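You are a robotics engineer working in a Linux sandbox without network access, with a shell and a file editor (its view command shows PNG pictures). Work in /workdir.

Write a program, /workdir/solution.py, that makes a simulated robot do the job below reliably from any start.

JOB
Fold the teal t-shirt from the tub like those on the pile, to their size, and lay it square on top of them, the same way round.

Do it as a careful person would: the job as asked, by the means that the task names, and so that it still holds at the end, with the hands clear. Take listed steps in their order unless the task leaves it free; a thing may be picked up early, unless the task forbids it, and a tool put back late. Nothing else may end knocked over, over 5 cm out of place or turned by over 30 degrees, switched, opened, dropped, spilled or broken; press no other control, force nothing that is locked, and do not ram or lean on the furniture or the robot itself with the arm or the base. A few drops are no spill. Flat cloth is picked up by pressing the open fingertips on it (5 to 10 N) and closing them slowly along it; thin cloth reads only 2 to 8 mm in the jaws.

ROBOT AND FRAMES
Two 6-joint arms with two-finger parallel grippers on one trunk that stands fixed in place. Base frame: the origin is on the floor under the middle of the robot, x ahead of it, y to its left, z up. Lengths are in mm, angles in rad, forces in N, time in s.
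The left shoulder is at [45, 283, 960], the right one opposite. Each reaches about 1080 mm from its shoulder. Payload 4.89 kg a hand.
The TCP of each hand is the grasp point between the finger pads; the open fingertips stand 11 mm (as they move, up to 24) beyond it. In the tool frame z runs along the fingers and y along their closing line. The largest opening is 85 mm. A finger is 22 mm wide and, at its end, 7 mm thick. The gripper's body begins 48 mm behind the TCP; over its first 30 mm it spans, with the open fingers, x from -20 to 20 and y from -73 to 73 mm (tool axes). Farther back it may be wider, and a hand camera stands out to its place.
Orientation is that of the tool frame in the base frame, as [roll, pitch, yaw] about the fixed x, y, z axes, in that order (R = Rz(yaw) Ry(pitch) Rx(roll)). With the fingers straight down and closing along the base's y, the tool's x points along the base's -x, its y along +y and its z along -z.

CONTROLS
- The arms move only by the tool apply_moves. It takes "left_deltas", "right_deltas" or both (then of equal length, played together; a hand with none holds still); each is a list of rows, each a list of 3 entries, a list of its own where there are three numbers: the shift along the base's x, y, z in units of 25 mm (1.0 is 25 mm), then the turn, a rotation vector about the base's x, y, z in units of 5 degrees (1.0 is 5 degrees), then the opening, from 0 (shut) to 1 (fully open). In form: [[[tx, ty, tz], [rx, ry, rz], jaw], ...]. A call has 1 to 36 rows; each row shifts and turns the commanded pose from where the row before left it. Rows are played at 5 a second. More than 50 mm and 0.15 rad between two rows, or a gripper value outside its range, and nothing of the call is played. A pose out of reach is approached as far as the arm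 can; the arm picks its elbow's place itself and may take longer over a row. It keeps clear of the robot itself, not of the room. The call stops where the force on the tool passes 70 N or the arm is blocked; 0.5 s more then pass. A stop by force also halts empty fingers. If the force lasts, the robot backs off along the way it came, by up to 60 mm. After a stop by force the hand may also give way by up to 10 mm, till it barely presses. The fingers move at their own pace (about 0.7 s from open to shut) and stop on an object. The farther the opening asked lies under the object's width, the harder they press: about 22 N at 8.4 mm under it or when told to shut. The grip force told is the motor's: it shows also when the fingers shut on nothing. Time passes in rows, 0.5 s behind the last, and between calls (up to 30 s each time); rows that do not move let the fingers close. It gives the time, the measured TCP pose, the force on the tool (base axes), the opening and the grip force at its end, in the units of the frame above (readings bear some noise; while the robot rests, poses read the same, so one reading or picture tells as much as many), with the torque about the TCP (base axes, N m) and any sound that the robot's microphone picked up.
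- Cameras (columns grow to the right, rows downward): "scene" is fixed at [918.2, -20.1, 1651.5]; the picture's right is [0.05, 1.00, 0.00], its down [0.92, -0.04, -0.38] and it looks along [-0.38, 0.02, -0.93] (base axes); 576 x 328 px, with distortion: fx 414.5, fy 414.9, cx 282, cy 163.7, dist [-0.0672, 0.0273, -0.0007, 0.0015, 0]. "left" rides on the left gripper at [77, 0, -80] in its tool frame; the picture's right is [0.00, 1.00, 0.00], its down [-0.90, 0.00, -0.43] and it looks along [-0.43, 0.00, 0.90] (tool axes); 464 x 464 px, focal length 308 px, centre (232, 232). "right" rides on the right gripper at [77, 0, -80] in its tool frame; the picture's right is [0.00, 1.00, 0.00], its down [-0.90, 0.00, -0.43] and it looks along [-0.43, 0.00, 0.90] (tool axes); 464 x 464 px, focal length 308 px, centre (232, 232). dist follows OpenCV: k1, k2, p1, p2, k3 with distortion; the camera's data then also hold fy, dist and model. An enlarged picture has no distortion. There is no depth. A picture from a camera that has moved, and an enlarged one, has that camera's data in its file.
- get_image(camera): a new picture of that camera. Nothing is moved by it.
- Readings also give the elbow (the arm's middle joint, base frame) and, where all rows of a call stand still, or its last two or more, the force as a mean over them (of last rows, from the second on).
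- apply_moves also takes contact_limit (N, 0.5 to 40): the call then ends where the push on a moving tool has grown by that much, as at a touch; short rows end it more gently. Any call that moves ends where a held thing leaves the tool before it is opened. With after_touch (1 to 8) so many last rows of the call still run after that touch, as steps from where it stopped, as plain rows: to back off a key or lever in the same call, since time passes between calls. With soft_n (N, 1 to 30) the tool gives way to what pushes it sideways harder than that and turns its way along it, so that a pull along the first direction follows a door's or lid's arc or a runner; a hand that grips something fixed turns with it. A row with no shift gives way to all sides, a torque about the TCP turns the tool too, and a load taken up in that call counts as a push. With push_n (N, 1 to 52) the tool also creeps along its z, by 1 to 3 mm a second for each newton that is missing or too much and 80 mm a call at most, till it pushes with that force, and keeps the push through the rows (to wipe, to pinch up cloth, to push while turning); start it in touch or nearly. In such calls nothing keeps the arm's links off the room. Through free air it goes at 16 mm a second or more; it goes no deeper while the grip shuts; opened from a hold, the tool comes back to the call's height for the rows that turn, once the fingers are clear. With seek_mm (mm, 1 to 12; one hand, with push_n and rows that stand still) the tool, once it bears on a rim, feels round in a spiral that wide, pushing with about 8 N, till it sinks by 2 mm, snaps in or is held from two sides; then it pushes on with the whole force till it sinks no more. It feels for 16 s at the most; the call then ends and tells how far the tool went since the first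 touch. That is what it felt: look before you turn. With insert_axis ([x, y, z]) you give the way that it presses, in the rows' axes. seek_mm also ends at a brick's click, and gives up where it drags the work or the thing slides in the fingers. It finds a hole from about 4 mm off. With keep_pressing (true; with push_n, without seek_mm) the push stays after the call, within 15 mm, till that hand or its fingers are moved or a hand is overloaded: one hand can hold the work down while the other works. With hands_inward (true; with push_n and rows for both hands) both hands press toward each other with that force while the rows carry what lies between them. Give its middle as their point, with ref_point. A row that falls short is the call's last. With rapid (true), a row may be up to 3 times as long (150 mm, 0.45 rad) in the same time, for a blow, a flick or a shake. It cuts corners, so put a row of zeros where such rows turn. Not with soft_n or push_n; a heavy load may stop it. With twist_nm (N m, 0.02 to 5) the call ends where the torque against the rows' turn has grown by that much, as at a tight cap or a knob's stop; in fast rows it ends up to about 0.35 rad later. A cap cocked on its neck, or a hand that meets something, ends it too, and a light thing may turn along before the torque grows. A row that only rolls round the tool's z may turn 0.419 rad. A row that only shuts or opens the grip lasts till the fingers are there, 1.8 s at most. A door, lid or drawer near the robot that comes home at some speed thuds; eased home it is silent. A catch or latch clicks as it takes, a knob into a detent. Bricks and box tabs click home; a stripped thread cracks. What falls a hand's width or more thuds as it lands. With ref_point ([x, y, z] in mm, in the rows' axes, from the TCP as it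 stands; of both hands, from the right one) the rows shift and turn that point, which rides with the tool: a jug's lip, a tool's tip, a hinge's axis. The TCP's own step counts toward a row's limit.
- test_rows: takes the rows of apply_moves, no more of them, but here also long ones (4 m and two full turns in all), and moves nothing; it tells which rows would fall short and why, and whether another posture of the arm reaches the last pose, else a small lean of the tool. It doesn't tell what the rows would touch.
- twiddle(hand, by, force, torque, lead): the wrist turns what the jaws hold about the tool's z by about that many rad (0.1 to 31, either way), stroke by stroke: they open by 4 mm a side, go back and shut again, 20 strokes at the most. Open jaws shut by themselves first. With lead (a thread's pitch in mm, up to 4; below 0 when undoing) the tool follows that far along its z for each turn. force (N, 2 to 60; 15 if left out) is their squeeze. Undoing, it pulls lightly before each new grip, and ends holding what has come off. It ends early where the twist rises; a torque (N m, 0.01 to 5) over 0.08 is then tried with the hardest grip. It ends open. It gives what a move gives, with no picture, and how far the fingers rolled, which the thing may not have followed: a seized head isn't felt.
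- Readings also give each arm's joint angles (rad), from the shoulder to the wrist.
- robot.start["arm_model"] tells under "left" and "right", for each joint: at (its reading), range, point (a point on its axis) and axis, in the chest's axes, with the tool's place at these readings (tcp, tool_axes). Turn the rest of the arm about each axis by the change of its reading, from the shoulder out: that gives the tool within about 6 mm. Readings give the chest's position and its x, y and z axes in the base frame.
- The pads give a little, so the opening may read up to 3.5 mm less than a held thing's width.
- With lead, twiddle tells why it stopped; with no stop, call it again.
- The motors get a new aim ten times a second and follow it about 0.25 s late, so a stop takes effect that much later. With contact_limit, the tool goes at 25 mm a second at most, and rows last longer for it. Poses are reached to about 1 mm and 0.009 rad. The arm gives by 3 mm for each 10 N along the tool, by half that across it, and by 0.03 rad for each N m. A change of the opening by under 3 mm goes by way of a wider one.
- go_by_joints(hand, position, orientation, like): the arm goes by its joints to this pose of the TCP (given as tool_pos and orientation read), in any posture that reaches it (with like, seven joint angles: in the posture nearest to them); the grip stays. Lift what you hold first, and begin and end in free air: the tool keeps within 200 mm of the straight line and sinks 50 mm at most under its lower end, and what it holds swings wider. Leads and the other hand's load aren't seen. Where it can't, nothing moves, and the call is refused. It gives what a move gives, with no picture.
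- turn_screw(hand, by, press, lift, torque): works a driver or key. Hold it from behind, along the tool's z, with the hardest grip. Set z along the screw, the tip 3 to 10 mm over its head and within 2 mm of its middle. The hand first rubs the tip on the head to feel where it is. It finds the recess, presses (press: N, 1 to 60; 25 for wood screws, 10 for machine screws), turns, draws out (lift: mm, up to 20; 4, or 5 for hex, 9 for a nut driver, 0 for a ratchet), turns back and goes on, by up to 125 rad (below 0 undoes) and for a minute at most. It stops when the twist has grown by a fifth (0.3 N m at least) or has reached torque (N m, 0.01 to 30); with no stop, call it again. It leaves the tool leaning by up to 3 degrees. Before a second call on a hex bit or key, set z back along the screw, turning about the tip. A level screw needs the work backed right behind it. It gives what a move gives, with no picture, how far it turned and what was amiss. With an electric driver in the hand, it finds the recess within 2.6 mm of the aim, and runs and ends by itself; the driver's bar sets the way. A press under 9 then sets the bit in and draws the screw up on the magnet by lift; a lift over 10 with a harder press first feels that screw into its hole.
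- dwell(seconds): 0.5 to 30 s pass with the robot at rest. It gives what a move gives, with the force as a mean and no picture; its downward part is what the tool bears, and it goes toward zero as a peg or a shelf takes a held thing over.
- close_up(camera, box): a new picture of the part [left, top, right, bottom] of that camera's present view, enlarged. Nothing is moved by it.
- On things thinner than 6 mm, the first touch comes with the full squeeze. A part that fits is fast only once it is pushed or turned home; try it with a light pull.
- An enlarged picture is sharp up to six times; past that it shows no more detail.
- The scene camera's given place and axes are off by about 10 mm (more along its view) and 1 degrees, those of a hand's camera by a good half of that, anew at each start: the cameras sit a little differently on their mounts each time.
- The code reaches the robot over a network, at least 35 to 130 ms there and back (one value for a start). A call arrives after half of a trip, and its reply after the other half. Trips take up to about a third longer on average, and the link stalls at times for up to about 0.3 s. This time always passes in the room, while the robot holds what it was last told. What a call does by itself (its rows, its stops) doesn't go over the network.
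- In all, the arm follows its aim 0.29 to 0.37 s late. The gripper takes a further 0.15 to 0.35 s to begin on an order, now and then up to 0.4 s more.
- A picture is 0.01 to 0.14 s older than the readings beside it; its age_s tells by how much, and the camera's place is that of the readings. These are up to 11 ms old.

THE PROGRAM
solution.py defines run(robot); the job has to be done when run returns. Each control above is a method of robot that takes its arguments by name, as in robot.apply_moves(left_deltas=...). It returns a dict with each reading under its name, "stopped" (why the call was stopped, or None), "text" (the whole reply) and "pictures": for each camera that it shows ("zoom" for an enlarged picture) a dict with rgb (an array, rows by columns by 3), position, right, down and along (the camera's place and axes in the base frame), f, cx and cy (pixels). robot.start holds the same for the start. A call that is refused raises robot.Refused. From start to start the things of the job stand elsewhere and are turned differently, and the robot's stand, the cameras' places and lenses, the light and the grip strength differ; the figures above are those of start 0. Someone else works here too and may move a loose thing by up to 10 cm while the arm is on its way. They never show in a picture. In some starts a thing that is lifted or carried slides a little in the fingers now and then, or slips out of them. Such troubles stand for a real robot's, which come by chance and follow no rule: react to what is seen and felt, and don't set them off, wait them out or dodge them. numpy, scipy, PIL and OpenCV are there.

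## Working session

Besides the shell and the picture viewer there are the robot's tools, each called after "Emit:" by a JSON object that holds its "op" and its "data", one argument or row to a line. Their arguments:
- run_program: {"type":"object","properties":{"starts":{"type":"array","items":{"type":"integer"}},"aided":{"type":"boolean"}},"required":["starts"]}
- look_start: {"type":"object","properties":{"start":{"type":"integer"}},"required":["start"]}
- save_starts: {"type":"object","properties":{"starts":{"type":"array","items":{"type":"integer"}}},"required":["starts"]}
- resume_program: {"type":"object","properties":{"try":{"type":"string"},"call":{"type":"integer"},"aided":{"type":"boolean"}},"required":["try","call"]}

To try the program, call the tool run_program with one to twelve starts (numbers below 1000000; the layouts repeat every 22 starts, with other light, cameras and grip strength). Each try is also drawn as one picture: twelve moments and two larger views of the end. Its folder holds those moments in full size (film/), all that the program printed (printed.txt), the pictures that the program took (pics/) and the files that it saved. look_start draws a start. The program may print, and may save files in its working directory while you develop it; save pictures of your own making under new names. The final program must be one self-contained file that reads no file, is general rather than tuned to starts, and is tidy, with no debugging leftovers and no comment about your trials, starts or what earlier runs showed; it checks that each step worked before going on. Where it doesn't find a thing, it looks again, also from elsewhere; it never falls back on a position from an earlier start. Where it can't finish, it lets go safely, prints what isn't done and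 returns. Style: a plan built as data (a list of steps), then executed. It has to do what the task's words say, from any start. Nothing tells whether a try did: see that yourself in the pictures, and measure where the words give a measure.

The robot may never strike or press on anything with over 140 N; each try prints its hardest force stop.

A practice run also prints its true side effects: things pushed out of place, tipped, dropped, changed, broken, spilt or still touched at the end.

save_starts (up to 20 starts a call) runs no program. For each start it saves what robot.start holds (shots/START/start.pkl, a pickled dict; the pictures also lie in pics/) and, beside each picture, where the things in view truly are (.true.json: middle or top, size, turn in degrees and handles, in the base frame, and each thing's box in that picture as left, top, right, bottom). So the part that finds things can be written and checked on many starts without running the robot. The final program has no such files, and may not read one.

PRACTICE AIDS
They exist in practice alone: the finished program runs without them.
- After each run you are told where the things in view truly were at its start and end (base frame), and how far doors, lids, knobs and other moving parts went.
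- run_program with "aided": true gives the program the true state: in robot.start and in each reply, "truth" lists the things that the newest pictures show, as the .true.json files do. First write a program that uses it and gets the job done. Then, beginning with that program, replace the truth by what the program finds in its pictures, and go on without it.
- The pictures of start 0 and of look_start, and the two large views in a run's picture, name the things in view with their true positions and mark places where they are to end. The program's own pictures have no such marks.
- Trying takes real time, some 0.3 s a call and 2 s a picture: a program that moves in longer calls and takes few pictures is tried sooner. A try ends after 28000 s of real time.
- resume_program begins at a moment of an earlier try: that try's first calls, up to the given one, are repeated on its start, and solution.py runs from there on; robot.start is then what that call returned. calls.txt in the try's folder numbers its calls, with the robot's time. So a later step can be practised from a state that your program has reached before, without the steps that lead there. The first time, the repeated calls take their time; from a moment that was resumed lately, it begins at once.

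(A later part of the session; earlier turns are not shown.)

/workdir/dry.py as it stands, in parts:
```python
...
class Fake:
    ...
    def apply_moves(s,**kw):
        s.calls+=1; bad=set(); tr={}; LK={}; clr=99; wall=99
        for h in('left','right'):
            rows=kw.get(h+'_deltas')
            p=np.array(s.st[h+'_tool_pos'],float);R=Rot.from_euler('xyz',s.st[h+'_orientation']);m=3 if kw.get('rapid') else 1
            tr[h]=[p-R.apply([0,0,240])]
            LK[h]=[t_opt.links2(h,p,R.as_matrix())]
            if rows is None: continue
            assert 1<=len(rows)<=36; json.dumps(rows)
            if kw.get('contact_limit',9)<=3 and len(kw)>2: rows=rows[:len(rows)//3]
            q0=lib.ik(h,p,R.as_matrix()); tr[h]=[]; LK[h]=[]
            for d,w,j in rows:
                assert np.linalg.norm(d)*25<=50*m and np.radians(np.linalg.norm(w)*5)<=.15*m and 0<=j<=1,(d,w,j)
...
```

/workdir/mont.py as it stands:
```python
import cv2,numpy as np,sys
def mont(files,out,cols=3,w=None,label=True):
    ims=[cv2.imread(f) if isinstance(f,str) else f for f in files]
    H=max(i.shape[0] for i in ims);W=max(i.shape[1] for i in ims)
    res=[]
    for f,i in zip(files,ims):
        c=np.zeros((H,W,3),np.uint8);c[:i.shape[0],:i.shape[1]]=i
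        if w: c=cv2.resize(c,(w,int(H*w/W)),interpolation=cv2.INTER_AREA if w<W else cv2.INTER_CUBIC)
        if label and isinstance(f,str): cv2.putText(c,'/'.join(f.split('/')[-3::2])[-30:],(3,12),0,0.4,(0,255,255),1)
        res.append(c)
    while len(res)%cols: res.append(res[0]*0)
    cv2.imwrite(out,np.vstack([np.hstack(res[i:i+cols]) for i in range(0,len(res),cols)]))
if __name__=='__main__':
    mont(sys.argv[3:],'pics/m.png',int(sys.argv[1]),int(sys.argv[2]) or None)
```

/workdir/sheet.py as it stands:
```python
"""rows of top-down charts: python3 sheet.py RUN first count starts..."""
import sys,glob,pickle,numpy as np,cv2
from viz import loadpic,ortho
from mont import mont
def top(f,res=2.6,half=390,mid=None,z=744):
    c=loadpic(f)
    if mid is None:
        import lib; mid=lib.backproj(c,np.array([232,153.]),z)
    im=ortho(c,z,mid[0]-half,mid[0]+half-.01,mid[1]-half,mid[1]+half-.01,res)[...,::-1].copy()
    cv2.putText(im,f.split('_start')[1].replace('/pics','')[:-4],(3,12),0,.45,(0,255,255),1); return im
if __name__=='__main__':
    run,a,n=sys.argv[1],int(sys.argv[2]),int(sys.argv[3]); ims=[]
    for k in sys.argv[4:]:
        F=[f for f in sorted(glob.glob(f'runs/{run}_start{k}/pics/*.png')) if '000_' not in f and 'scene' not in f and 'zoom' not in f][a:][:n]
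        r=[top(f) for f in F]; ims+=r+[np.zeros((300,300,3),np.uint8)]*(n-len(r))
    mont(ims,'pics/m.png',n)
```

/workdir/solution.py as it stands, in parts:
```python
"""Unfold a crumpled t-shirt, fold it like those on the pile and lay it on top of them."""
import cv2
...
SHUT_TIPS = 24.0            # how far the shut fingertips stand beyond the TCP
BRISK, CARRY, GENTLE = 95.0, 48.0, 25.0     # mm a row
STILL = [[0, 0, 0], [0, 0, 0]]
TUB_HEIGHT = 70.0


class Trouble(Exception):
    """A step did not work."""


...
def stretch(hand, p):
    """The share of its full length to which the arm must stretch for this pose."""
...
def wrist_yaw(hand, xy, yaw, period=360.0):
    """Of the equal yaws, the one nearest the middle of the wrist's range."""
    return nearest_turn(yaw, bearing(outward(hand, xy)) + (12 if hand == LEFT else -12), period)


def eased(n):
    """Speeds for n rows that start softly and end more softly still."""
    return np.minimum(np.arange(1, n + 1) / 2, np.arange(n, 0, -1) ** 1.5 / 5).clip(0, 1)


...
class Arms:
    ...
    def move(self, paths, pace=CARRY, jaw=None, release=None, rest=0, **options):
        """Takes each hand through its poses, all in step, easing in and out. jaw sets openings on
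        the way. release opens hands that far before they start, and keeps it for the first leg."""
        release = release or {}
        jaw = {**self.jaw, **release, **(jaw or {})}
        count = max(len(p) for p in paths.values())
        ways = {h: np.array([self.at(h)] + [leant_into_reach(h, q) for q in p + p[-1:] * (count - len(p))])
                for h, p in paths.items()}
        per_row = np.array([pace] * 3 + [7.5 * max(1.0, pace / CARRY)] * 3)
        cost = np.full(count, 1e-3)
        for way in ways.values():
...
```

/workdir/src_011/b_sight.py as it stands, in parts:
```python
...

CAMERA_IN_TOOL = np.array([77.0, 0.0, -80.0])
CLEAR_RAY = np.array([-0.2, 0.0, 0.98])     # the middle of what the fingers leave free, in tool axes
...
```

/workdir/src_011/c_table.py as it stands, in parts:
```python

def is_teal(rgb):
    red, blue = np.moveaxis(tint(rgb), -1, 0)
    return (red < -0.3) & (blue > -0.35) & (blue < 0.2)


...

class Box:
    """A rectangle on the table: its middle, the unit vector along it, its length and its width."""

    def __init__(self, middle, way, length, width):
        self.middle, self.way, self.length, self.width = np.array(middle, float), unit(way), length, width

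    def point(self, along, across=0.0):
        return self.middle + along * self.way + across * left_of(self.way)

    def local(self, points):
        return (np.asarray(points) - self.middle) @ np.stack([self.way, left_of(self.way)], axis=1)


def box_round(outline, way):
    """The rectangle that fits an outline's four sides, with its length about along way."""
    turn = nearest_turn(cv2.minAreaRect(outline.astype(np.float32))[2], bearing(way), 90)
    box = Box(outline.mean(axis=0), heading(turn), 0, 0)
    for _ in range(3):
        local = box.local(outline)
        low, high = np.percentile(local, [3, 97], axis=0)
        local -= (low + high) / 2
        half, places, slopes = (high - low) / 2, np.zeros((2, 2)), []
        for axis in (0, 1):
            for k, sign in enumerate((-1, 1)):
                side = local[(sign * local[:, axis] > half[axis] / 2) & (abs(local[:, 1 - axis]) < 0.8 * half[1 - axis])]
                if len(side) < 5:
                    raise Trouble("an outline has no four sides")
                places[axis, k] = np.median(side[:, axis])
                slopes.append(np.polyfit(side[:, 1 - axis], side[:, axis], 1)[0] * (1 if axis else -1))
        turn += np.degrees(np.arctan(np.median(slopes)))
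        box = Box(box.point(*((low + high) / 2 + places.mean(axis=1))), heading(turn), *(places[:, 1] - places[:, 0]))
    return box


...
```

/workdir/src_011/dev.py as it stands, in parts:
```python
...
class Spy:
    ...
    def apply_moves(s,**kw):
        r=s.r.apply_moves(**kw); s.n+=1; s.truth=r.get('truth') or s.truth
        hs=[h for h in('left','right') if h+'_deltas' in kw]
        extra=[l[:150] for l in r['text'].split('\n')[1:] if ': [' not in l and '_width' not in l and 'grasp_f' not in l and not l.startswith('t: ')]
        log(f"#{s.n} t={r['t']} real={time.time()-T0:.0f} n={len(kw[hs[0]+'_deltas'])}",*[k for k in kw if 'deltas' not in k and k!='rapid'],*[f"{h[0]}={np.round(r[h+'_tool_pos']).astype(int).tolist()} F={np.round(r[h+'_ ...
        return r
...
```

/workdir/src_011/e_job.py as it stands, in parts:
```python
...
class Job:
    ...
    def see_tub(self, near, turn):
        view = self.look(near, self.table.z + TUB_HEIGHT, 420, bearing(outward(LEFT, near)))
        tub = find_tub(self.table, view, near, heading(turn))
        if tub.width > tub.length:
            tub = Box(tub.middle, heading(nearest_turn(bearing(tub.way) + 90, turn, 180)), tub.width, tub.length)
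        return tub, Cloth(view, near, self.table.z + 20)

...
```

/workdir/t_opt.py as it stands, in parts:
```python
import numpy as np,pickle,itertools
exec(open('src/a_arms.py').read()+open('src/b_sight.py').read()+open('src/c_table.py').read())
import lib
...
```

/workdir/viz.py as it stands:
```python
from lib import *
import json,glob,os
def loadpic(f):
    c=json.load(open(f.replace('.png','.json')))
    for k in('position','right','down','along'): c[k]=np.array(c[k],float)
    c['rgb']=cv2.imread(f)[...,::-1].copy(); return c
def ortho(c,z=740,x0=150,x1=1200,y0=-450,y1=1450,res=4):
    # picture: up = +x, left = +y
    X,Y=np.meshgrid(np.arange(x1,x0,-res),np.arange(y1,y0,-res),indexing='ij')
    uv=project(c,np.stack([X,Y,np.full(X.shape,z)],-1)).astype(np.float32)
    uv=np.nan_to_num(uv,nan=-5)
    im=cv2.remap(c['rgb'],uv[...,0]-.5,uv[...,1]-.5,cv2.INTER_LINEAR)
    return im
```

View /workdir/pics/m1.png

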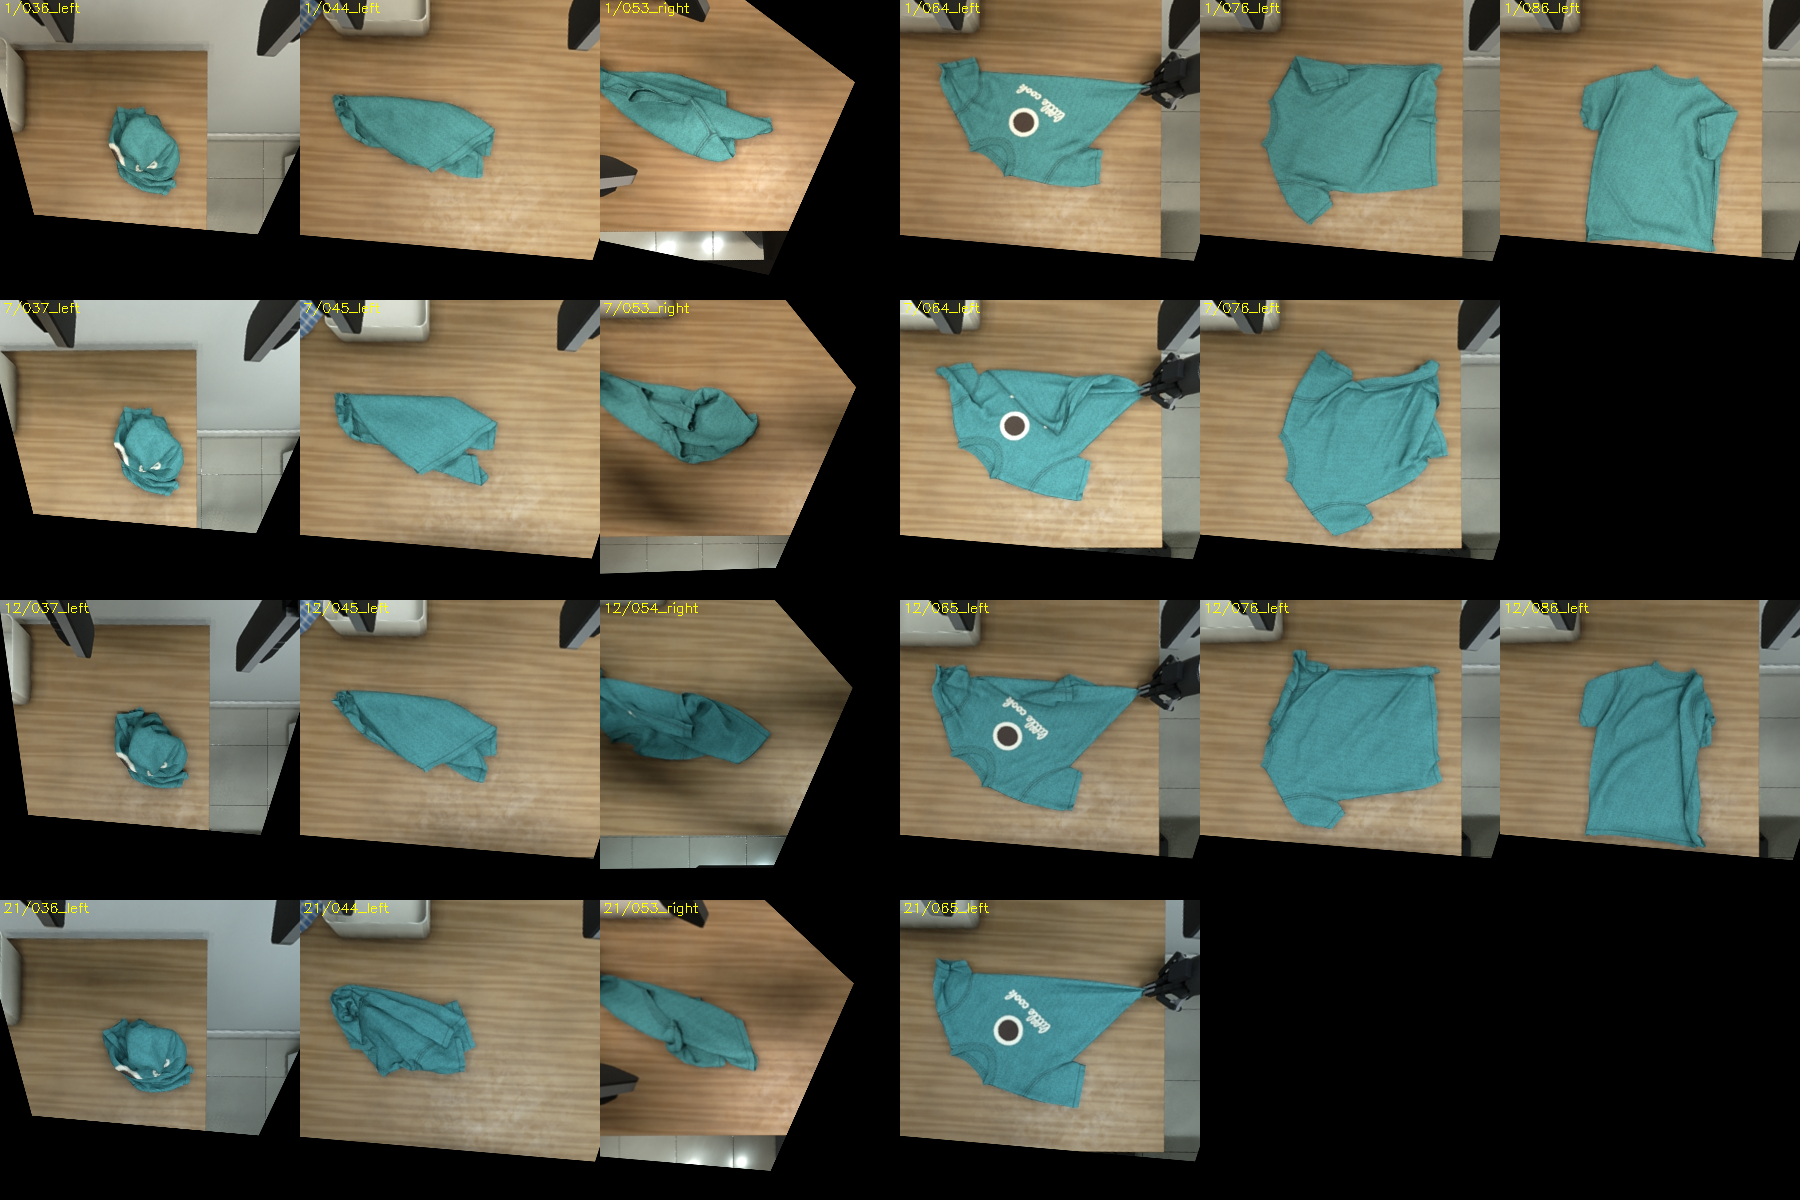

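View /workdir/pics/m.png

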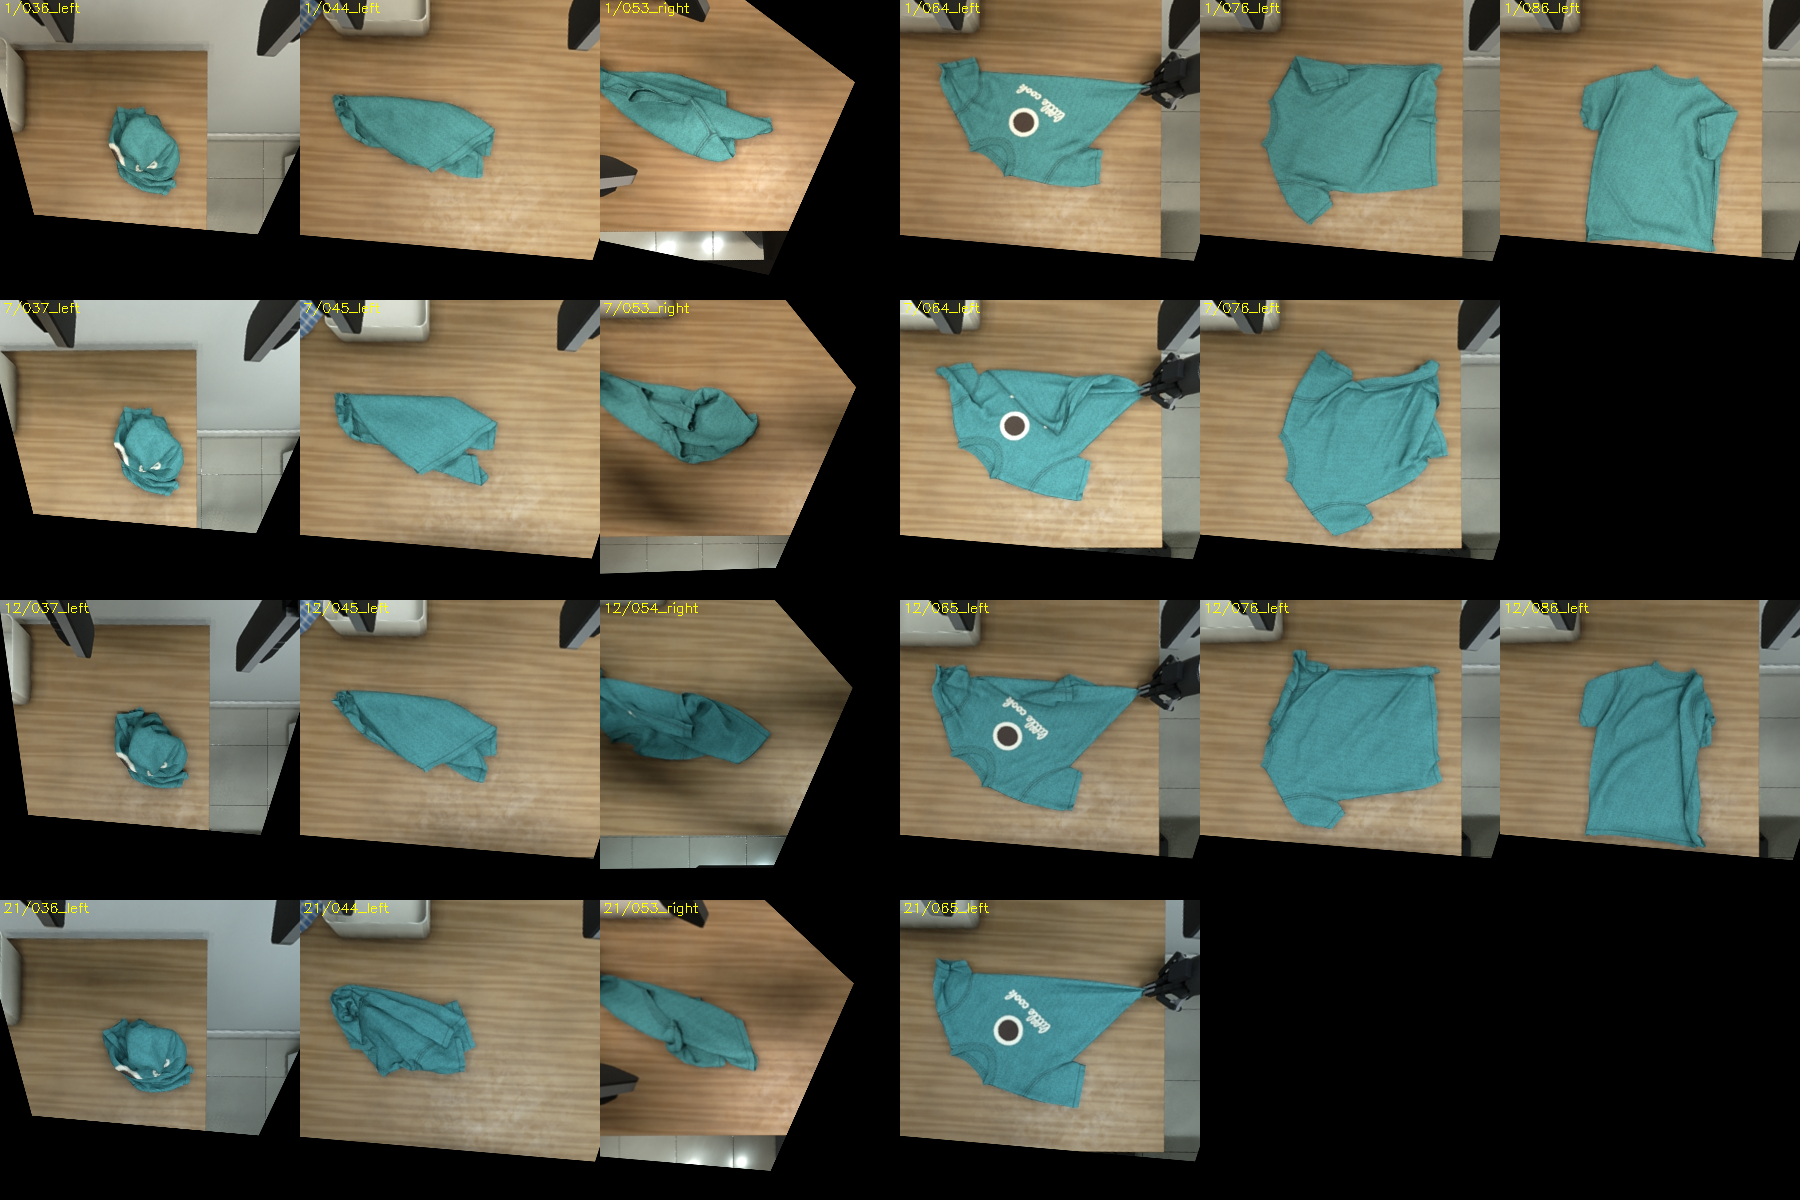

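```bash
cd /workdir; python3 sheet.py 011 13 6 0 3 5 9 13 19 20; python3 - <<'E'
import cv2
i=cv2.imread('pics/m.png'); cv2.imwrite('pics/m1.png',cv2.resize(i,None,fx=.8,fy=.8,interpolation=cv2.INTER_AREA))
E
python3 mont.py 3 0 runs/011_start1/pics/015_left.png runs/011_start1/pics/018_left.png runs/011_start1/pics/013_left.png
```

```text
(no output)
```

View /workdir/pics/m1.png

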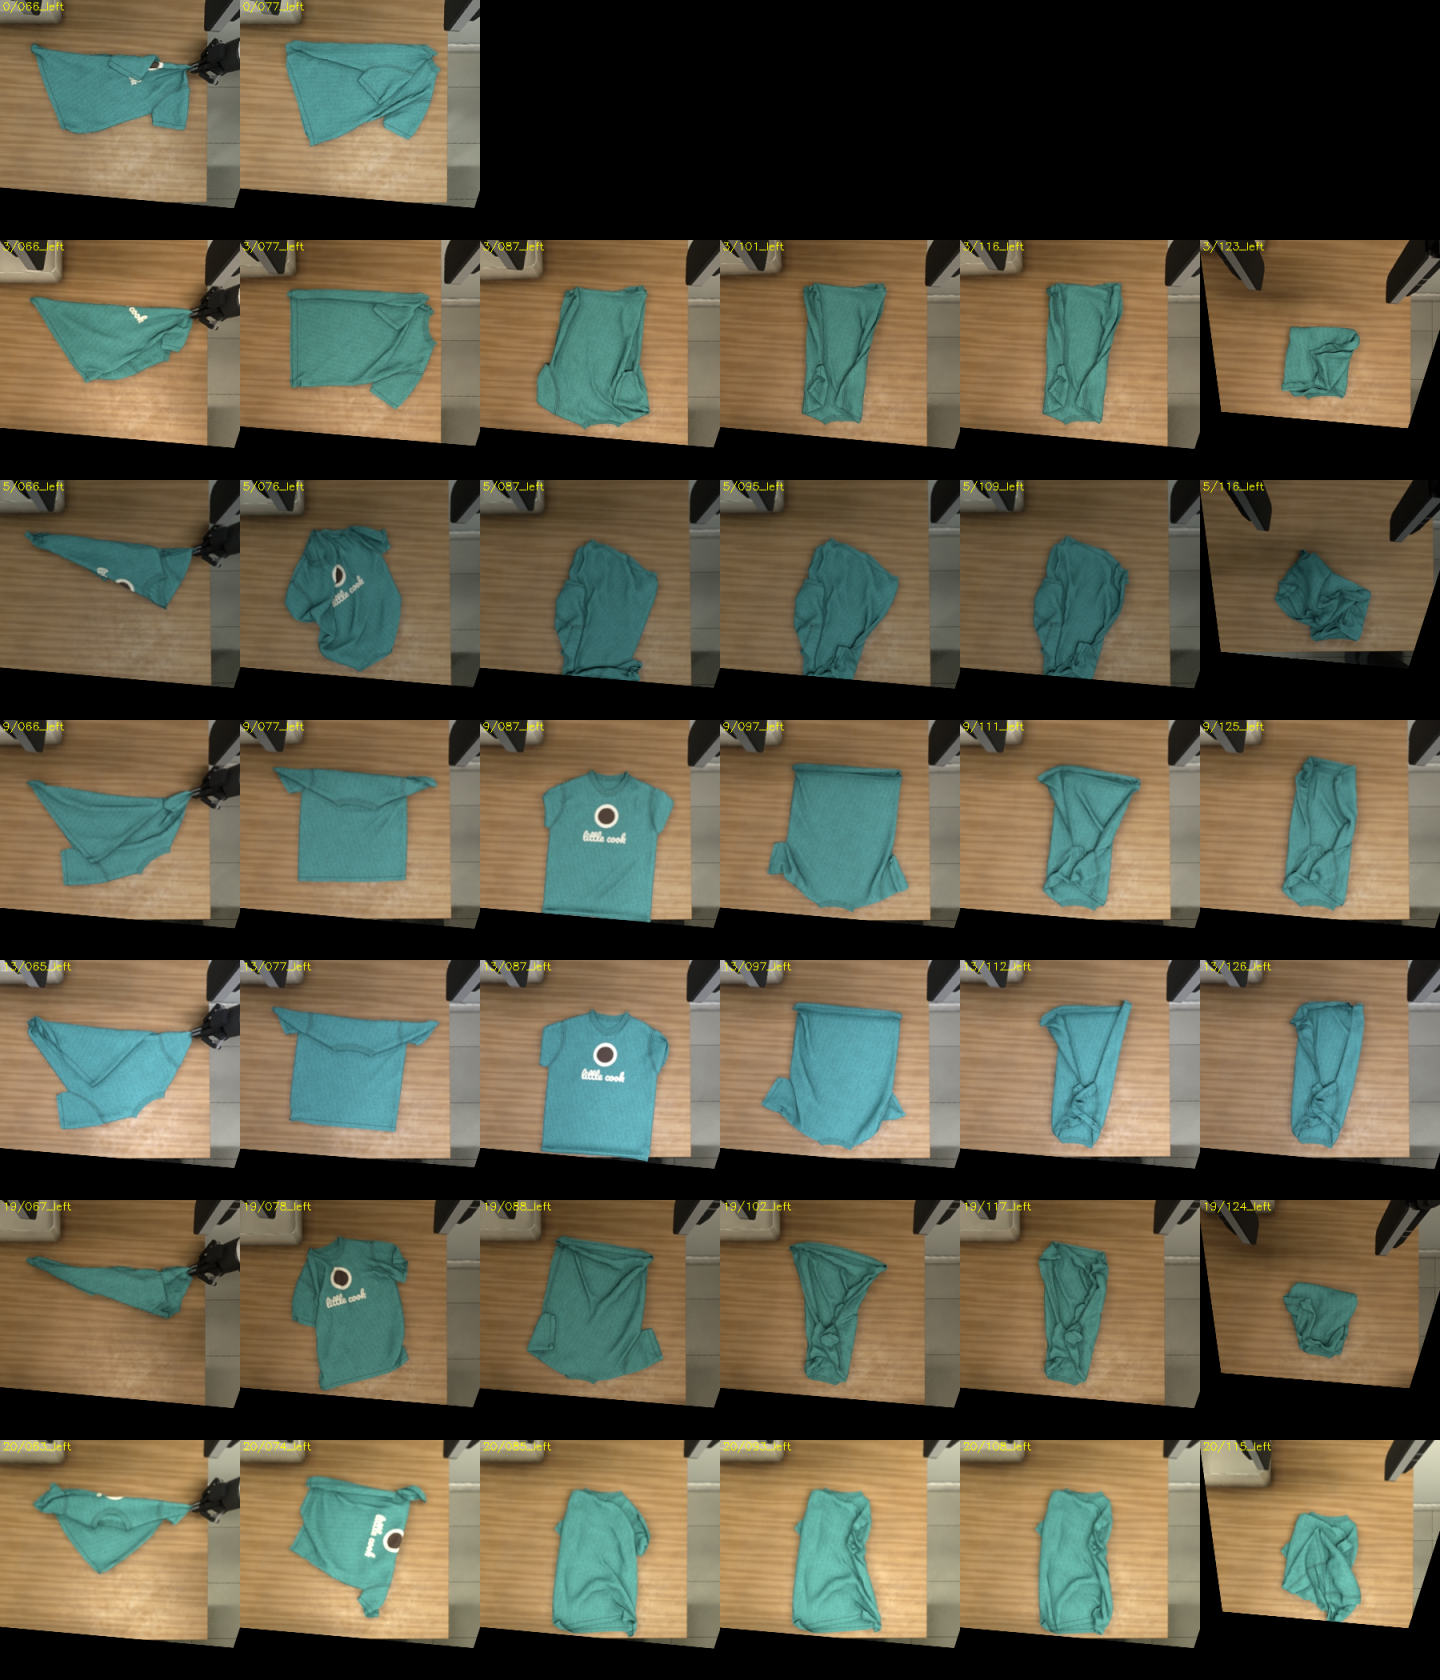

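View /workdir/pics/m.png

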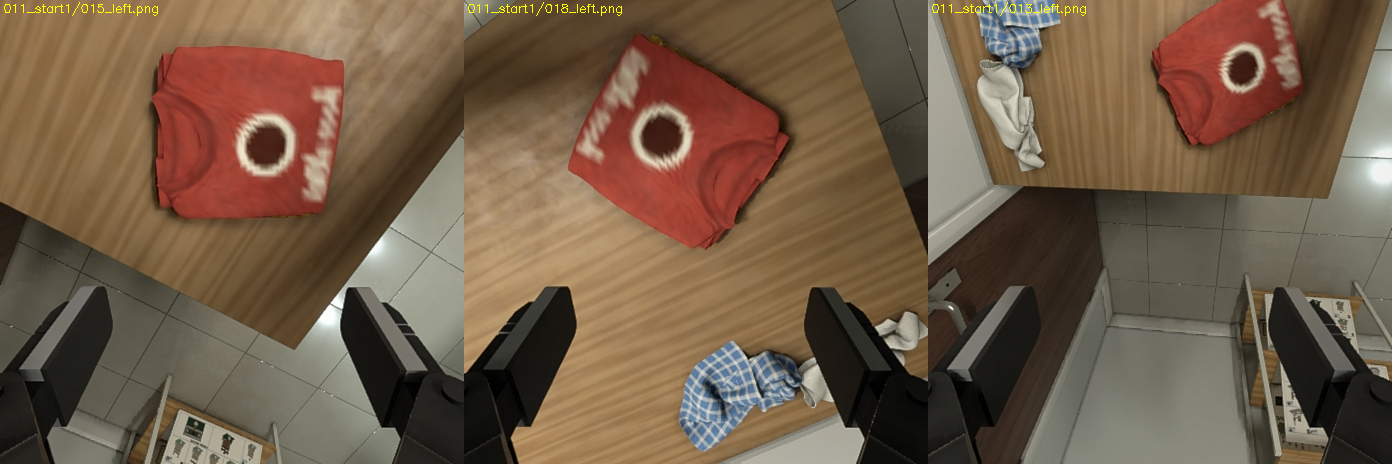

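```bash
cd /workdir; python3 - <<'E'
import pickle,numpy as np,scipy
print(scipy.__version__,np.__version__)
TB=pickle.load(open('tb.pkl','rb'))
for k in sorted(TB): 
    t=TB[k]; print(k,{a:(np.round(b).tolist() if not isinstance(b,tuple) else [np.round(x,2).tolist() for x in b]) for a,b in t.items()})
E
grep -h BODY runs/011_start*/log.txt | head -40
```

```text
1.16.1 2.3.5
0 {'low': [245.0, -95.0], 'high': [1035.0, 1140.0], 'tub': [[478.97, 142.16], [0.91, 0.4]], 'pile': [[474.13, 824.32], [1.0, 0.04]], 'shirt': [815.0, 22.0]}
1 {'low': [245.0, -145.0], 'high': [1035.0, 1095.0], 'tub': [[445.71, 89.99], [0.98, 0.18]], 'pile': [[491.77, 837.64], [0.89, 0.45]], 'shirt': [777.0, -4.0]}
3 {'low': [195.0, -195.0], 'high': [985.0, 1040.0], 'tub': [[430.27, 17.65], [0.99, 0.15]], 'pile': [[463.57, 769.06], [0.95, 0.32]], 'shirt': [664.0, -32.0]}
5 {'low': [245.0, 55.0], 'high': [1035.0, 1290.0], 'tub': [[487.45, 321.56], [0.96, 0.29]], 'pile': [[509.79, 955.22], [0.98, -0.22]], 'shirt': [777.0, 182.0]}
7 {'low': [340.0, 155.0], 'high': [1135.0, 1390.0], 'tub': [[526.81, 327.26], [0.89, -0.45]], 'pile': [[520.33, 1123.5], [0.99, 0.14]], 'shirt': [870.0, 274.0]}
8 {'low': [245.0, 150.0], 'high': [1035.0, 1390.0], 'tub': [[419.46, 336.55], [0.92, -0.38]], 'pile': [[434.53, 1131.34], [0.99, -0.14]], 'shirt': [704.0, 296.0]}
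9 {'low': [340.0, 55.0], 'high': [1135.0, 1290.0], 'tub': [[588.78, 315.02], [0.96, 0.29]], 'pile': [[557.64, 1018.55], [0.99, 0.11]], 'shirt': [880.0, 179.0]}
12 {'low': [245.0, 150.0], 'high': [1035.0, 1390.0], 'tub': [[486.22, 401.06], [1.0, -0.0]], 'pile': [[493.74, 1127.66], [0.97, -0.24]], 'shirt': [705.0, 307.0]}
13 {'low': [340.0, -95.0], 'high': [1130.0, 1140.0], 'tub': [[573.01, 137.55], [0.87, 0.5]], 'pile': [[582.62, 838.69], [0.97, 0.25]], 'shirt': [803.0, 48.0]}
19 {'low': [195.0, -295.0], 'high': [985.0, 975.0], 'tub': [[376.86, -71.12], [0.82, -0.58]], 'pile': [[381.0, 683.49], [0.97, -0.25]], 'shirt': [741.0, -201.0]}
20 {'low': [245.0, -195.0], 'high': [1035.0, 1045.0], 'tub': [[423.47, 6.45], [0.95, -0.32]], 'pile': [[453.41, 738.66], [0.98, 0.17]], 'shirt': [788.0, -105.0]}
21 {'low': [345.0, -45.0], 'high': [1135.0, 1190.0], 'tub': [[570.41, 182.64], [0.98, -0.17]], 'pile': [[612.42, 923.51], [0.99, -0.14]], 'shirt': [843.0, 92.0]}
BODY score 0.95 W 304 L 460 way -79 area 126336 print False sleeves [2192, 0]
BODY score 1.0 W 321 L 430 way 92 area 144248 print False sleeves [912, 4896]
BODY score 1.0 W 328 L 435 way -6 area 146536 print False sleeves [432, 3200]
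BODY score 1.0 W 324 L 452 way 95 area 155068 print False sleeves [2976, 7280]
BODY score 0.96 W 286 L 450 way 0 area 134484 print False sleeves [2480, 656]
BODY score 0.95 W 349 L 363 way -7 area 135056 print False sleeves [4560, 4080]
BODY score 0.96 W 349 L 458 way -5 area 163600 print True sleeves [1200, 2192]
BODY score 1.0 W 333 L 449 way 173 area 152020 print False sleeves [5168, 1408]
BODY score 0.95 W 287 L 457 way 9 area 140408 print True sleeves [3280, 4736]
BODY score 1.0 W 313 L 446 way 171 area 149092 print False sleeves [1568, 6992]
BODY score 0.94 W 293 L 363 way -113 area 107372 print True sleeves [4496, 4256]
BODY score 0.88 W 269 L 458 way -3 area 120600 print False sleeves [1280, 0]
BODY score 1.0 W 309 L 455 way -89 area 142864 print False sleeves [5024, 0]
BODY score 0.89 W 268 L 434 way 173 area 128824 print False sleeves [3712, 3776]
BODY score 0.9 W 291 L 448 way 177 area 127904 print True sleeves [2560, 4480]
BODY score 0.94 W 288 L 426 way 161 area 112900 print False sleeves [0, 1280]
BODY score 0.87 W 273 L 415 way 104 area 136104 print False sleeves [6976, 13696]
BODY score 0.97 W 345 L 360 way -2 area 129528 print False sleeves [2864, 3856]
BODY score 0.97 W 344 L 462 way -5 area 162500 print True sleeves [2272, 1024]
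BODY score 0.98 W 339 L 454 way 173 area 158128 print False sleeves [3376, 3120]
```

```bash
cd /workdir/src; cat > a_arms.py <<'E'
"""Unfold a crumpled t-shirt, fold it like those on the pile and lay it on top of them."""
from itertools import product

import cv2
import numpy as np
from scipy import ndimage
from scipy.optimize import least_squares
from scipy.spatial.transform import Rotation

LEFT, RIGHT = HANDS = "left", "right"
SIDE = {LEFT: 1, RIGHT: -1}
UP = np.array([0.0, 0.0, 1.0])


class Trouble(Exception):
    """A step did not work."""


def unit(v):
    v = np.asarray(v, float)
    return v / np.linalg.norm(v)


def heading(degrees):
    return np.stack([np.cos(np.radians(degrees)), np.sin(np.radians(degrees))], axis=-1)


def bearing(v):
    return np.degrees(np.arctan2(np.asarray(v)[..., 1], np.asarray(v)[..., 0]))


def left_of(v):
    return np.array([-v[1], v[0]])


def nearest_turn(angle, to, period=360.0):
    return to + (angle - to + period / 2) % period - period / 2


def dot(a, b):
    return (a * b).sum(axis=-1)


class Box:
    """A rectangle on the table: its middle, the unit vector along it, its length and its width."""

    def __init__(self, middle, way, length=0.0, width=0.0):
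        self.middle, self.way, self.length, self.width = np.array(middle, float), unit(way), length, width

    def point(self, along, across=0.0):
        return self.middle + along * self.way + across * left_of(self.way)

    def local(self, points):
        return (np.asarray(points) - self.middle) @ np.stack([self.way, left_of(self.way)], axis=1)

    def distance(self, points):
        return np.linalg.norm((abs(self.local(points)) - (self.length / 2, self.width / 2)).clip(0), axis=-1)


# ---------------------------------------------------------------- arms
# A pose is [x, y, z, yaw, lean_x, lean_y]: the place of the shut fingertips, which point down,
# are turned by yaw and then lean by so many degrees toward x and y. They close across the yaw's
# heading, and the hand's camera sits behind it.

ARM_FOOT = {LEFT: np.array([60.0, 420.0, 960.0]), RIGHT: np.array([60.0, -420.0, 960.0])}
UPPER_ARM, FOREARM, WRIST_STEP, ARM_SIDESTEP, TOOL_LENGTH = 425.0, 392.0, 100.0, 134.0, 266.0
SHUT_TIPS = 24.0            # how far the shut fingertips stand beyond the TCP
LINK_BALLS = [(65, 2), (62, 6), (60, 2), (48, 7), (45, 2), (45, 2)]     # radius and number, link by link
HAND_BALLS = np.array([[0, 0, -224, 42], [0, 0, -184, 42], [0, 0, -144, 42],
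                       [0, 45, -86, 28], [0, -45, -86, 28], [77, 0, -112, 28]], float)
RADII = np.r_[np.repeat(*zip(*LINK_BALLS)), HAND_BALLS[:, 3]]
BRISK, CARRY, GENTLE = 95.0, 48.0, 25.0     # mm a row
STILL = [[0, 0, 0], [0, 0, 0]]


def pose(xy, z, yaw, lean=(0.0, 0.0)):
    return np.array([xy[0], xy[1], z, yaw, lean[0], lean[1]], float)


def raised(p, by):
    return p + np.array([0, 0, by, 0, 0, 0])


def tool_turn(p):
    lean = Rotation.from_rotvec(p[..., [5, 4, 3]] * (1, -1, 0), degrees=True)
    return lean * Rotation.from_rotvec(p[..., 3:4] * UP, degrees=True) * Rotation.from_euler("y", np.pi)


def outward(hand, xy):
    return unit(np.asarray(xy[:2]) - ARM_FOOT[hand][:2])


def wrist_yaw(hand, xy, yaw, period=360.0):
    """Of the equal yaws, the one nearest the middle of the wrist's range."""
    return nearest_turn(yaw, bearing(outward(hand, xy)) + 12 * SIDE[hand], period)


class Posture:
    """How an arm stands for each of many poses: its stretch, its wrist's twist and balls that fill it."""

    def __init__(self, hand, poses):
        poses = np.atleast_2d(poses)
        axes = tool_turn(poses).as_matrix()
        fingers, foot = axes[..., 2], ARM_FOOT[hand]
        self.wrist = poses[:, :3] - TOOL_LENGTH * fingers
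        reach = self.wrist - foot
        radius = np.hypot(reach[:, 0], reach[:, 1]).clip(ARM_SIDESTEP)
        swing = bearing(reach) + SIDE[hand] * np.degrees(np.arcsin(ARM_SIDESTEP / radius))
        ahead = np.c_[heading(swing), 0 * swing]
        inward = SIDE[hand] * np.cross(ahead, UP)
        pitch = np.arctan2(dot(fingers, ahead), -fingers[:, 2])[:, None]
        step = np.cos(pitch) * ahead + np.sin(pitch) * UP
        out, up = dot(reach - WRIST_STEP * step, ahead).clip(1), (reach - WRIST_STEP * step)[:, 2]
        span = np.hypot(out, up)
        self.stretch = span / (UPPER_ARM + FOREARM)
        twist = np.degrees(np.arctan2(-dot(axes[..., 1], step), -dot(axes[..., 0], step)))
        self.twist = nearest_turn(twist, poses[:, 3] - swing)
        rise = (np.arctan2(up, out) + np.arccos(
            ((span ** 2 + UPPER_ARM ** 2 - FOREARM ** 2) / (2 * span * UPPER_ARM)).clip(-1, 1)))[:, None]
        shoulder = foot + ARM_SIDESTEP * inward
        elbow = shoulder + UPPER_ARM * (np.cos(rise) * ahead + np.sin(rise) * UP)
        knuckle = self.wrist - WRIST_STEP * step
        joints = [foot, shoulder, elbow, elbow - ARM_SIDESTEP * inward, knuckle - ARM_SIDESTEP * inward, knuckle, self.wrist]
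        balls = [a + (b - a) * (k + 1) / n for a, b, (_, n) in zip(joints, joints[1:], LINK_BALLS) for k in range(n)]
        self.balls = np.stack(balls + [poses[:, :3] + axes @ ball[:3] for ball in HAND_BALLS], axis=1)


def in_reach(hand, p):
    return 0.22 < Posture(hand, p).stretch[0] < 0.965


def eased(n):
    """Speeds for n rows that start softly and end more softly still."""
    return np.minimum(np.arange(1, n + 1) / 2, np.arange(n, 0, -1) ** 1.5 / 5).clip(0, 1)


class Arms:
    """Moves the hands along paths of poses, clear of each other and of the room."""

    def __init__(self, robot):
        self.robot = robot
        self.now = robot.start
        self.jaw = {h: min(1.0, self.now[h + "_width"] / 85.0) for h in HANDS}
        self.floor, self.wall, self.blocks = 0.0, 1e4, {}

    def at(self, hand):
        turn = Rotation.from_euler("xyz", self.now[hand + "_orientation"])
        fingers = turn.apply(UP)
        tips = self.now[hand + "_tool_pos"] + SHUT_TIPS * fingers
        lean = fingers[:2] / max(1e-9, np.hypot(*fingers[:2])) * np.degrees(np.arccos(min(1, -fingers[2])))
        p = pose(tips, tips[2], 0, lean)
        p[3] = -(tool_turn(p).inv() * turn).as_rotvec(degrees=True)[2]
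        twist = Posture(hand, p).twist[0]
        p[3] += nearest_turn(twist, 0) - twist
        return p

    def width(self, hand):
        return self.now[hand + "_width"]

    def strain(self, pairs):
        """How badly each pair of poses breaks the arms' limits or comes too near to anything."""
        flat = pairs.reshape(-1, 2, 6)
        left, right = postures = [Posture(hand, flat[:, k]) for k, hand in enumerate(HANDS)]
        a, b = left.balls.astype(np.float32), right.balls.astype(np.float32)
        apart = np.sqrt((dot(a, a)[:, :, None] + dot(b, b)[:, None] - 2 * a @ b.transpose(0, 2, 1)).clip(0))
        faults = [(50 - (apart - (RADII[:, None] + RADII).astype(np.float32)).min(axis=(1, 2))) / 5]
        for k, arm in enumerate(postures):
            balls, radii = arm.balls[:, -10:], RADII[-10:]
            free = np.minimum(balls[..., 2] - self.floor, self.wall - 25 - balls[..., 0])
            for box, top in self.blocks.values():
                free = np.minimum(free, np.hypot(box.distance(balls[..., :2]), (balls[..., 2] - top).clip(0)) - 5)
            faults += [(arm.stretch - 0.96) / 0.005, (0.25 - arm.stretch) / 0.01, (180 - arm.wrist[:, 0]) / 8,
                       (abs(arm.twist) - 162) / 2, (np.hypot(*flat[:, k, 4:].T) - 60) / 2, (14 - (free - radii).min(axis=1)) / 2]
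        return (np.clip(faults, 0, None) ** 2).sum(axis=0).reshape(pairs.shape[:-2])

    def settle(self, wishes, moving, pinching=False):
        """Turns and leans the moving hands as little as frees them of strain. wishes holds options
        of stations of pose pairs; gives the best option. A pinch keeps both fingertips level."""
        chance = np.random.default_rng(0)
        best, moving = wishes.copy(), np.array([h in moving for h in HANDS])
        for spread in np.geomspace(24, 1.5, 16):
            nudges = chance.normal(size=(40, 1, 1, 2, 3)) * moving[:, None] * (chance.random((40, 1, 1, 2, 1)) < 0.7)
            nudges[0] = 0
            trials = best + np.concatenate([0 * nudges, spread * nudges], axis=-1)
            if pinching:
                first = trials[:, :, 0]
                level = heading(first[..., 3])
                first[..., moving, 4:] = (level * dot(first[..., 4:], level)[..., None])[..., moving, :]
            change = trials - wishes
            others = np.pad(best - wishes, [(0, 0), (1, 1), (0, 0), (0, 0)], "edge")
            strain = self.strain(trials)
            cost = strain + (change ** 2 + (change - others[:, :-2]) ** 2 + (change - others[:, 2:]) ** 2).sum(axis=(-1, -2)) / 400
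            pick = cost.argmin(axis=0)[None]
            best = np.take_along_axis(trials, pick[..., None, None], axis=0)[0]
        option = cost.min(axis=0).sum(axis=1).argmin()
        return best[option], np.take_along_axis(strain, pick, axis=0)[0, option].max()

    def paired(self, paths):
        """The hands' paths side by side; a hand whose path has ended, or that has none, waits."""
        count = max(len(path) for path in paths.values())
        return np.stack([(list(paths.get(h, [])) + [paths.get(h, [self.at(h)])[-1]] * count)[:count] for h in HANDS], axis=1)

    def plan(self, routes):
        """The handiest of several routes that begin with a pinch, with either side of each hand ahead."""
        options = []
        for route in routes:
            for halves in product((-90, 90), repeat=len(route)):
                turned = {}
                for (hand, path), half in zip(route.items(), halves):
                    path = np.array(path)
                    yaw = (path[:, 3].min() + path[:, 3].max()) / 2
                    path[:, 3] += wrist_yaw(hand, path[:, :2].mean(axis=0), yaw - half, 180) + half - yaw
                    turned[hand] = path
                options.append(self.paired(turned))
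        best, strain = self.settle(np.array(options), routes[0], pinching=True)
        if strain > 30:
            raise Trouble("the hands cannot get at the cloth")
        return {h: list(best[:, HANDS.index(h)]) for h in routes[0]}

    def play(self, rows, **options):
        for first in range(0, len(next(iter(rows.values()))), 36):
            part = {h: r[first:first + 36] for h, r in rows.items()}
            self.now = self.robot.apply_moves(**{h + "_deltas": r for h, r in part.items()}, **options)
            self.jaw.update({h: r[-1][2] for h, r in part.items()})
            if self.now["stopped"]:
                break
        return self.now["stopped"]

    def move(self, paths, pace=CARRY, jaw=None, release=None, exact=False, **options):
        """Takes each hand through its poses, all in step, easing in and out. jaw sets openings on
        the way. release opens hands that far before they start, and keeps it for the first leg."""
        release = release or {}
        jaw = {**self.jaw, **release, **(jaw or {})}
        corners = self.paired({h: [self.at(h), *path] for h, path in paths.items()})
        per_row = np.array([pace] * 3 + [7.5 * max(1.0, pace / CARRY)] * 3)

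        def durations(way):
            return np.linalg.norm((np.diff(way, axis=0) / per_row).reshape(-1, 4, 3), axis=2).max(axis=1) + 1e-3

        pieces = (durations(corners) * pace // 170).astype(int) + 1
        way = np.concatenate([corners[:1]] + [np.linspace(a, b, n + 1)[1:] for a, b, n in zip(corners, corners[1:], pieces)])
        if not exact and self.strain(way[1:]).max() > 1:
            way[1:] = self.settle(way[None, 1:], paths)[0]
        marks = np.r_[0, np.cumsum(durations(way))]
        n = int(marks[-1]) + 2
        while eased(n).sum() < marks[-1]:
            n += 1
        times = np.r_[0, np.cumsum(eased(n))] / eased(n).sum() * marks[-1]
        rows = {}
        for hand in paths:
            steps = np.stack([np.interp(times, marks, column) for column in way[:, HANDS.index(hand)].T], axis=1)
            turns = tool_turn(steps)
            shifts = np.diff(steps[:, :3] - SHUT_TIPS * turns.apply(UP), axis=0) / 25
            rolls = (turns[1:] * turns[:-1].inv()).as_rotvec(degrees=True) / 5
            early = float(release.get(hand, jaw[hand]))
            openings = np.where((times[:-1] < marks[pieces[0]]) & (len(pieces) > 1), early, float(jaw[hand]))
            rows[hand] = [STILL + [early]] * bool(release) + [
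                list(row) for row in zip(shifts.tolist(), rolls.tolist(), openings.tolist())]
        if pace > CARRY:
            options["rapid"] = True
        return self.play(rows, **options)

    def set_jaws(self, jaw):
        return self.play({h: [STILL + [float(j)]] * 2 for h, j in jaw.items()})
E
python3 - <<'E'
s=open('a_arms.py').read()
s=s.replace("BRISK, CARRY, GENTLE = 95.0, 48.0, 25.0","BRISK, CARRY, GENTLE = 95.0, 45.0, 25.0")
open('a_arms.py','w').write(s)
s=open('b_sight.py').read()
s=s.replace("CAMERA_IN_TOOL = np.array([77.0, 0.0, -80.0])","CAMERA_IN_TOOL = np.array([77.0, 0.0, -80.0 - SHUT_TIPS])")
open('b_sight.py','w').write(s)
s=open('c_table.py').read()
a=s.index('class Box:'); b=s.index('def box_round')
s=s[:a]+s[b:]
s=s.replace("heading(turn), 0, 0)","heading(turn))").replace("\n\ndef is_teal","\n\nTUB_HEIGHT = 70.0\n\n\ndef is_teal",1)
open('c_table.py','w').write(s)
E
cd ..; python3 - <<'E'
import numpy as np,time,lib
exec(open('src/a_arms.py').read())
rng=np.random.default_rng(1)
for h in HANDS:
  for i in range(4):
    p=pose(rng.uniform((350,-100),(700,300)),rng.uniform(750,1200),rng.uniform(-120,120),rng.uniform(-30,30,2))
    R=tool_turn(p).as_matrix(); q,st=lib.ik(h,p[:3]-24*R[:,2],R); P=Posture(h,p)
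    print(h,round(st,3),P.stretch.round(3),np.degrees(q[6]).round(1),P.twist.round(1))
print(Posture(LEFT,pose((589.8,225.3),1105.8-24,0)).balls[0].round())
E
```

```text
left 0.539 [0.539] 105.6 [105.6]
left 0.714 [0.714] -90.9 [-90.9]
left 0.58 [0.58] -7.6 [-7.6]
left 0.829 [0.829] -4.6 [-4.6]
right 0.98 [0.98] 76.7 [-76.7]
right 0.595 [0.595] -49.0 [49.]
right 0.55 [0.55] 150.2 [-150.2]
right 0.788 [0.788] 21.4 [-21.4]
[[  52.  353.  960.]
 [  45.  287.  960.]
 [  55.  286. 1030.]
 [  64.  285. 1100.]
 [  74.  284. 1171.]
 [  83.  283. 1241.]
 [  93.  281. 1311.]
 [ 102.  280. 1381.]
 [ 110.  347. 1381.]
 [ 117.  414. 1381.]
 [ 173.  407. 1376.]
 [ 228.  401. 1372.]
 [ 284.  395. 1367.]
 [ 339.  388. 1362.]
 [ 395.  382. 1357.]
 [ 450.  376. 1353.]
 [ 505.  370. 1348.]
 [ 498.  303. 1348.]
 [ 490.  237. 1348.]
 [ 540.  231. 1348.]
 [ 590.  225. 1348.]
 [ 590.  225. 1306.]
 [ 590.  225. 1266.]
 [ 590.  225. 1226.]
 [ 590.  270. 1168.]
 [ 590.  180. 1168.]
 [ 513.  225. 1194.]]
```

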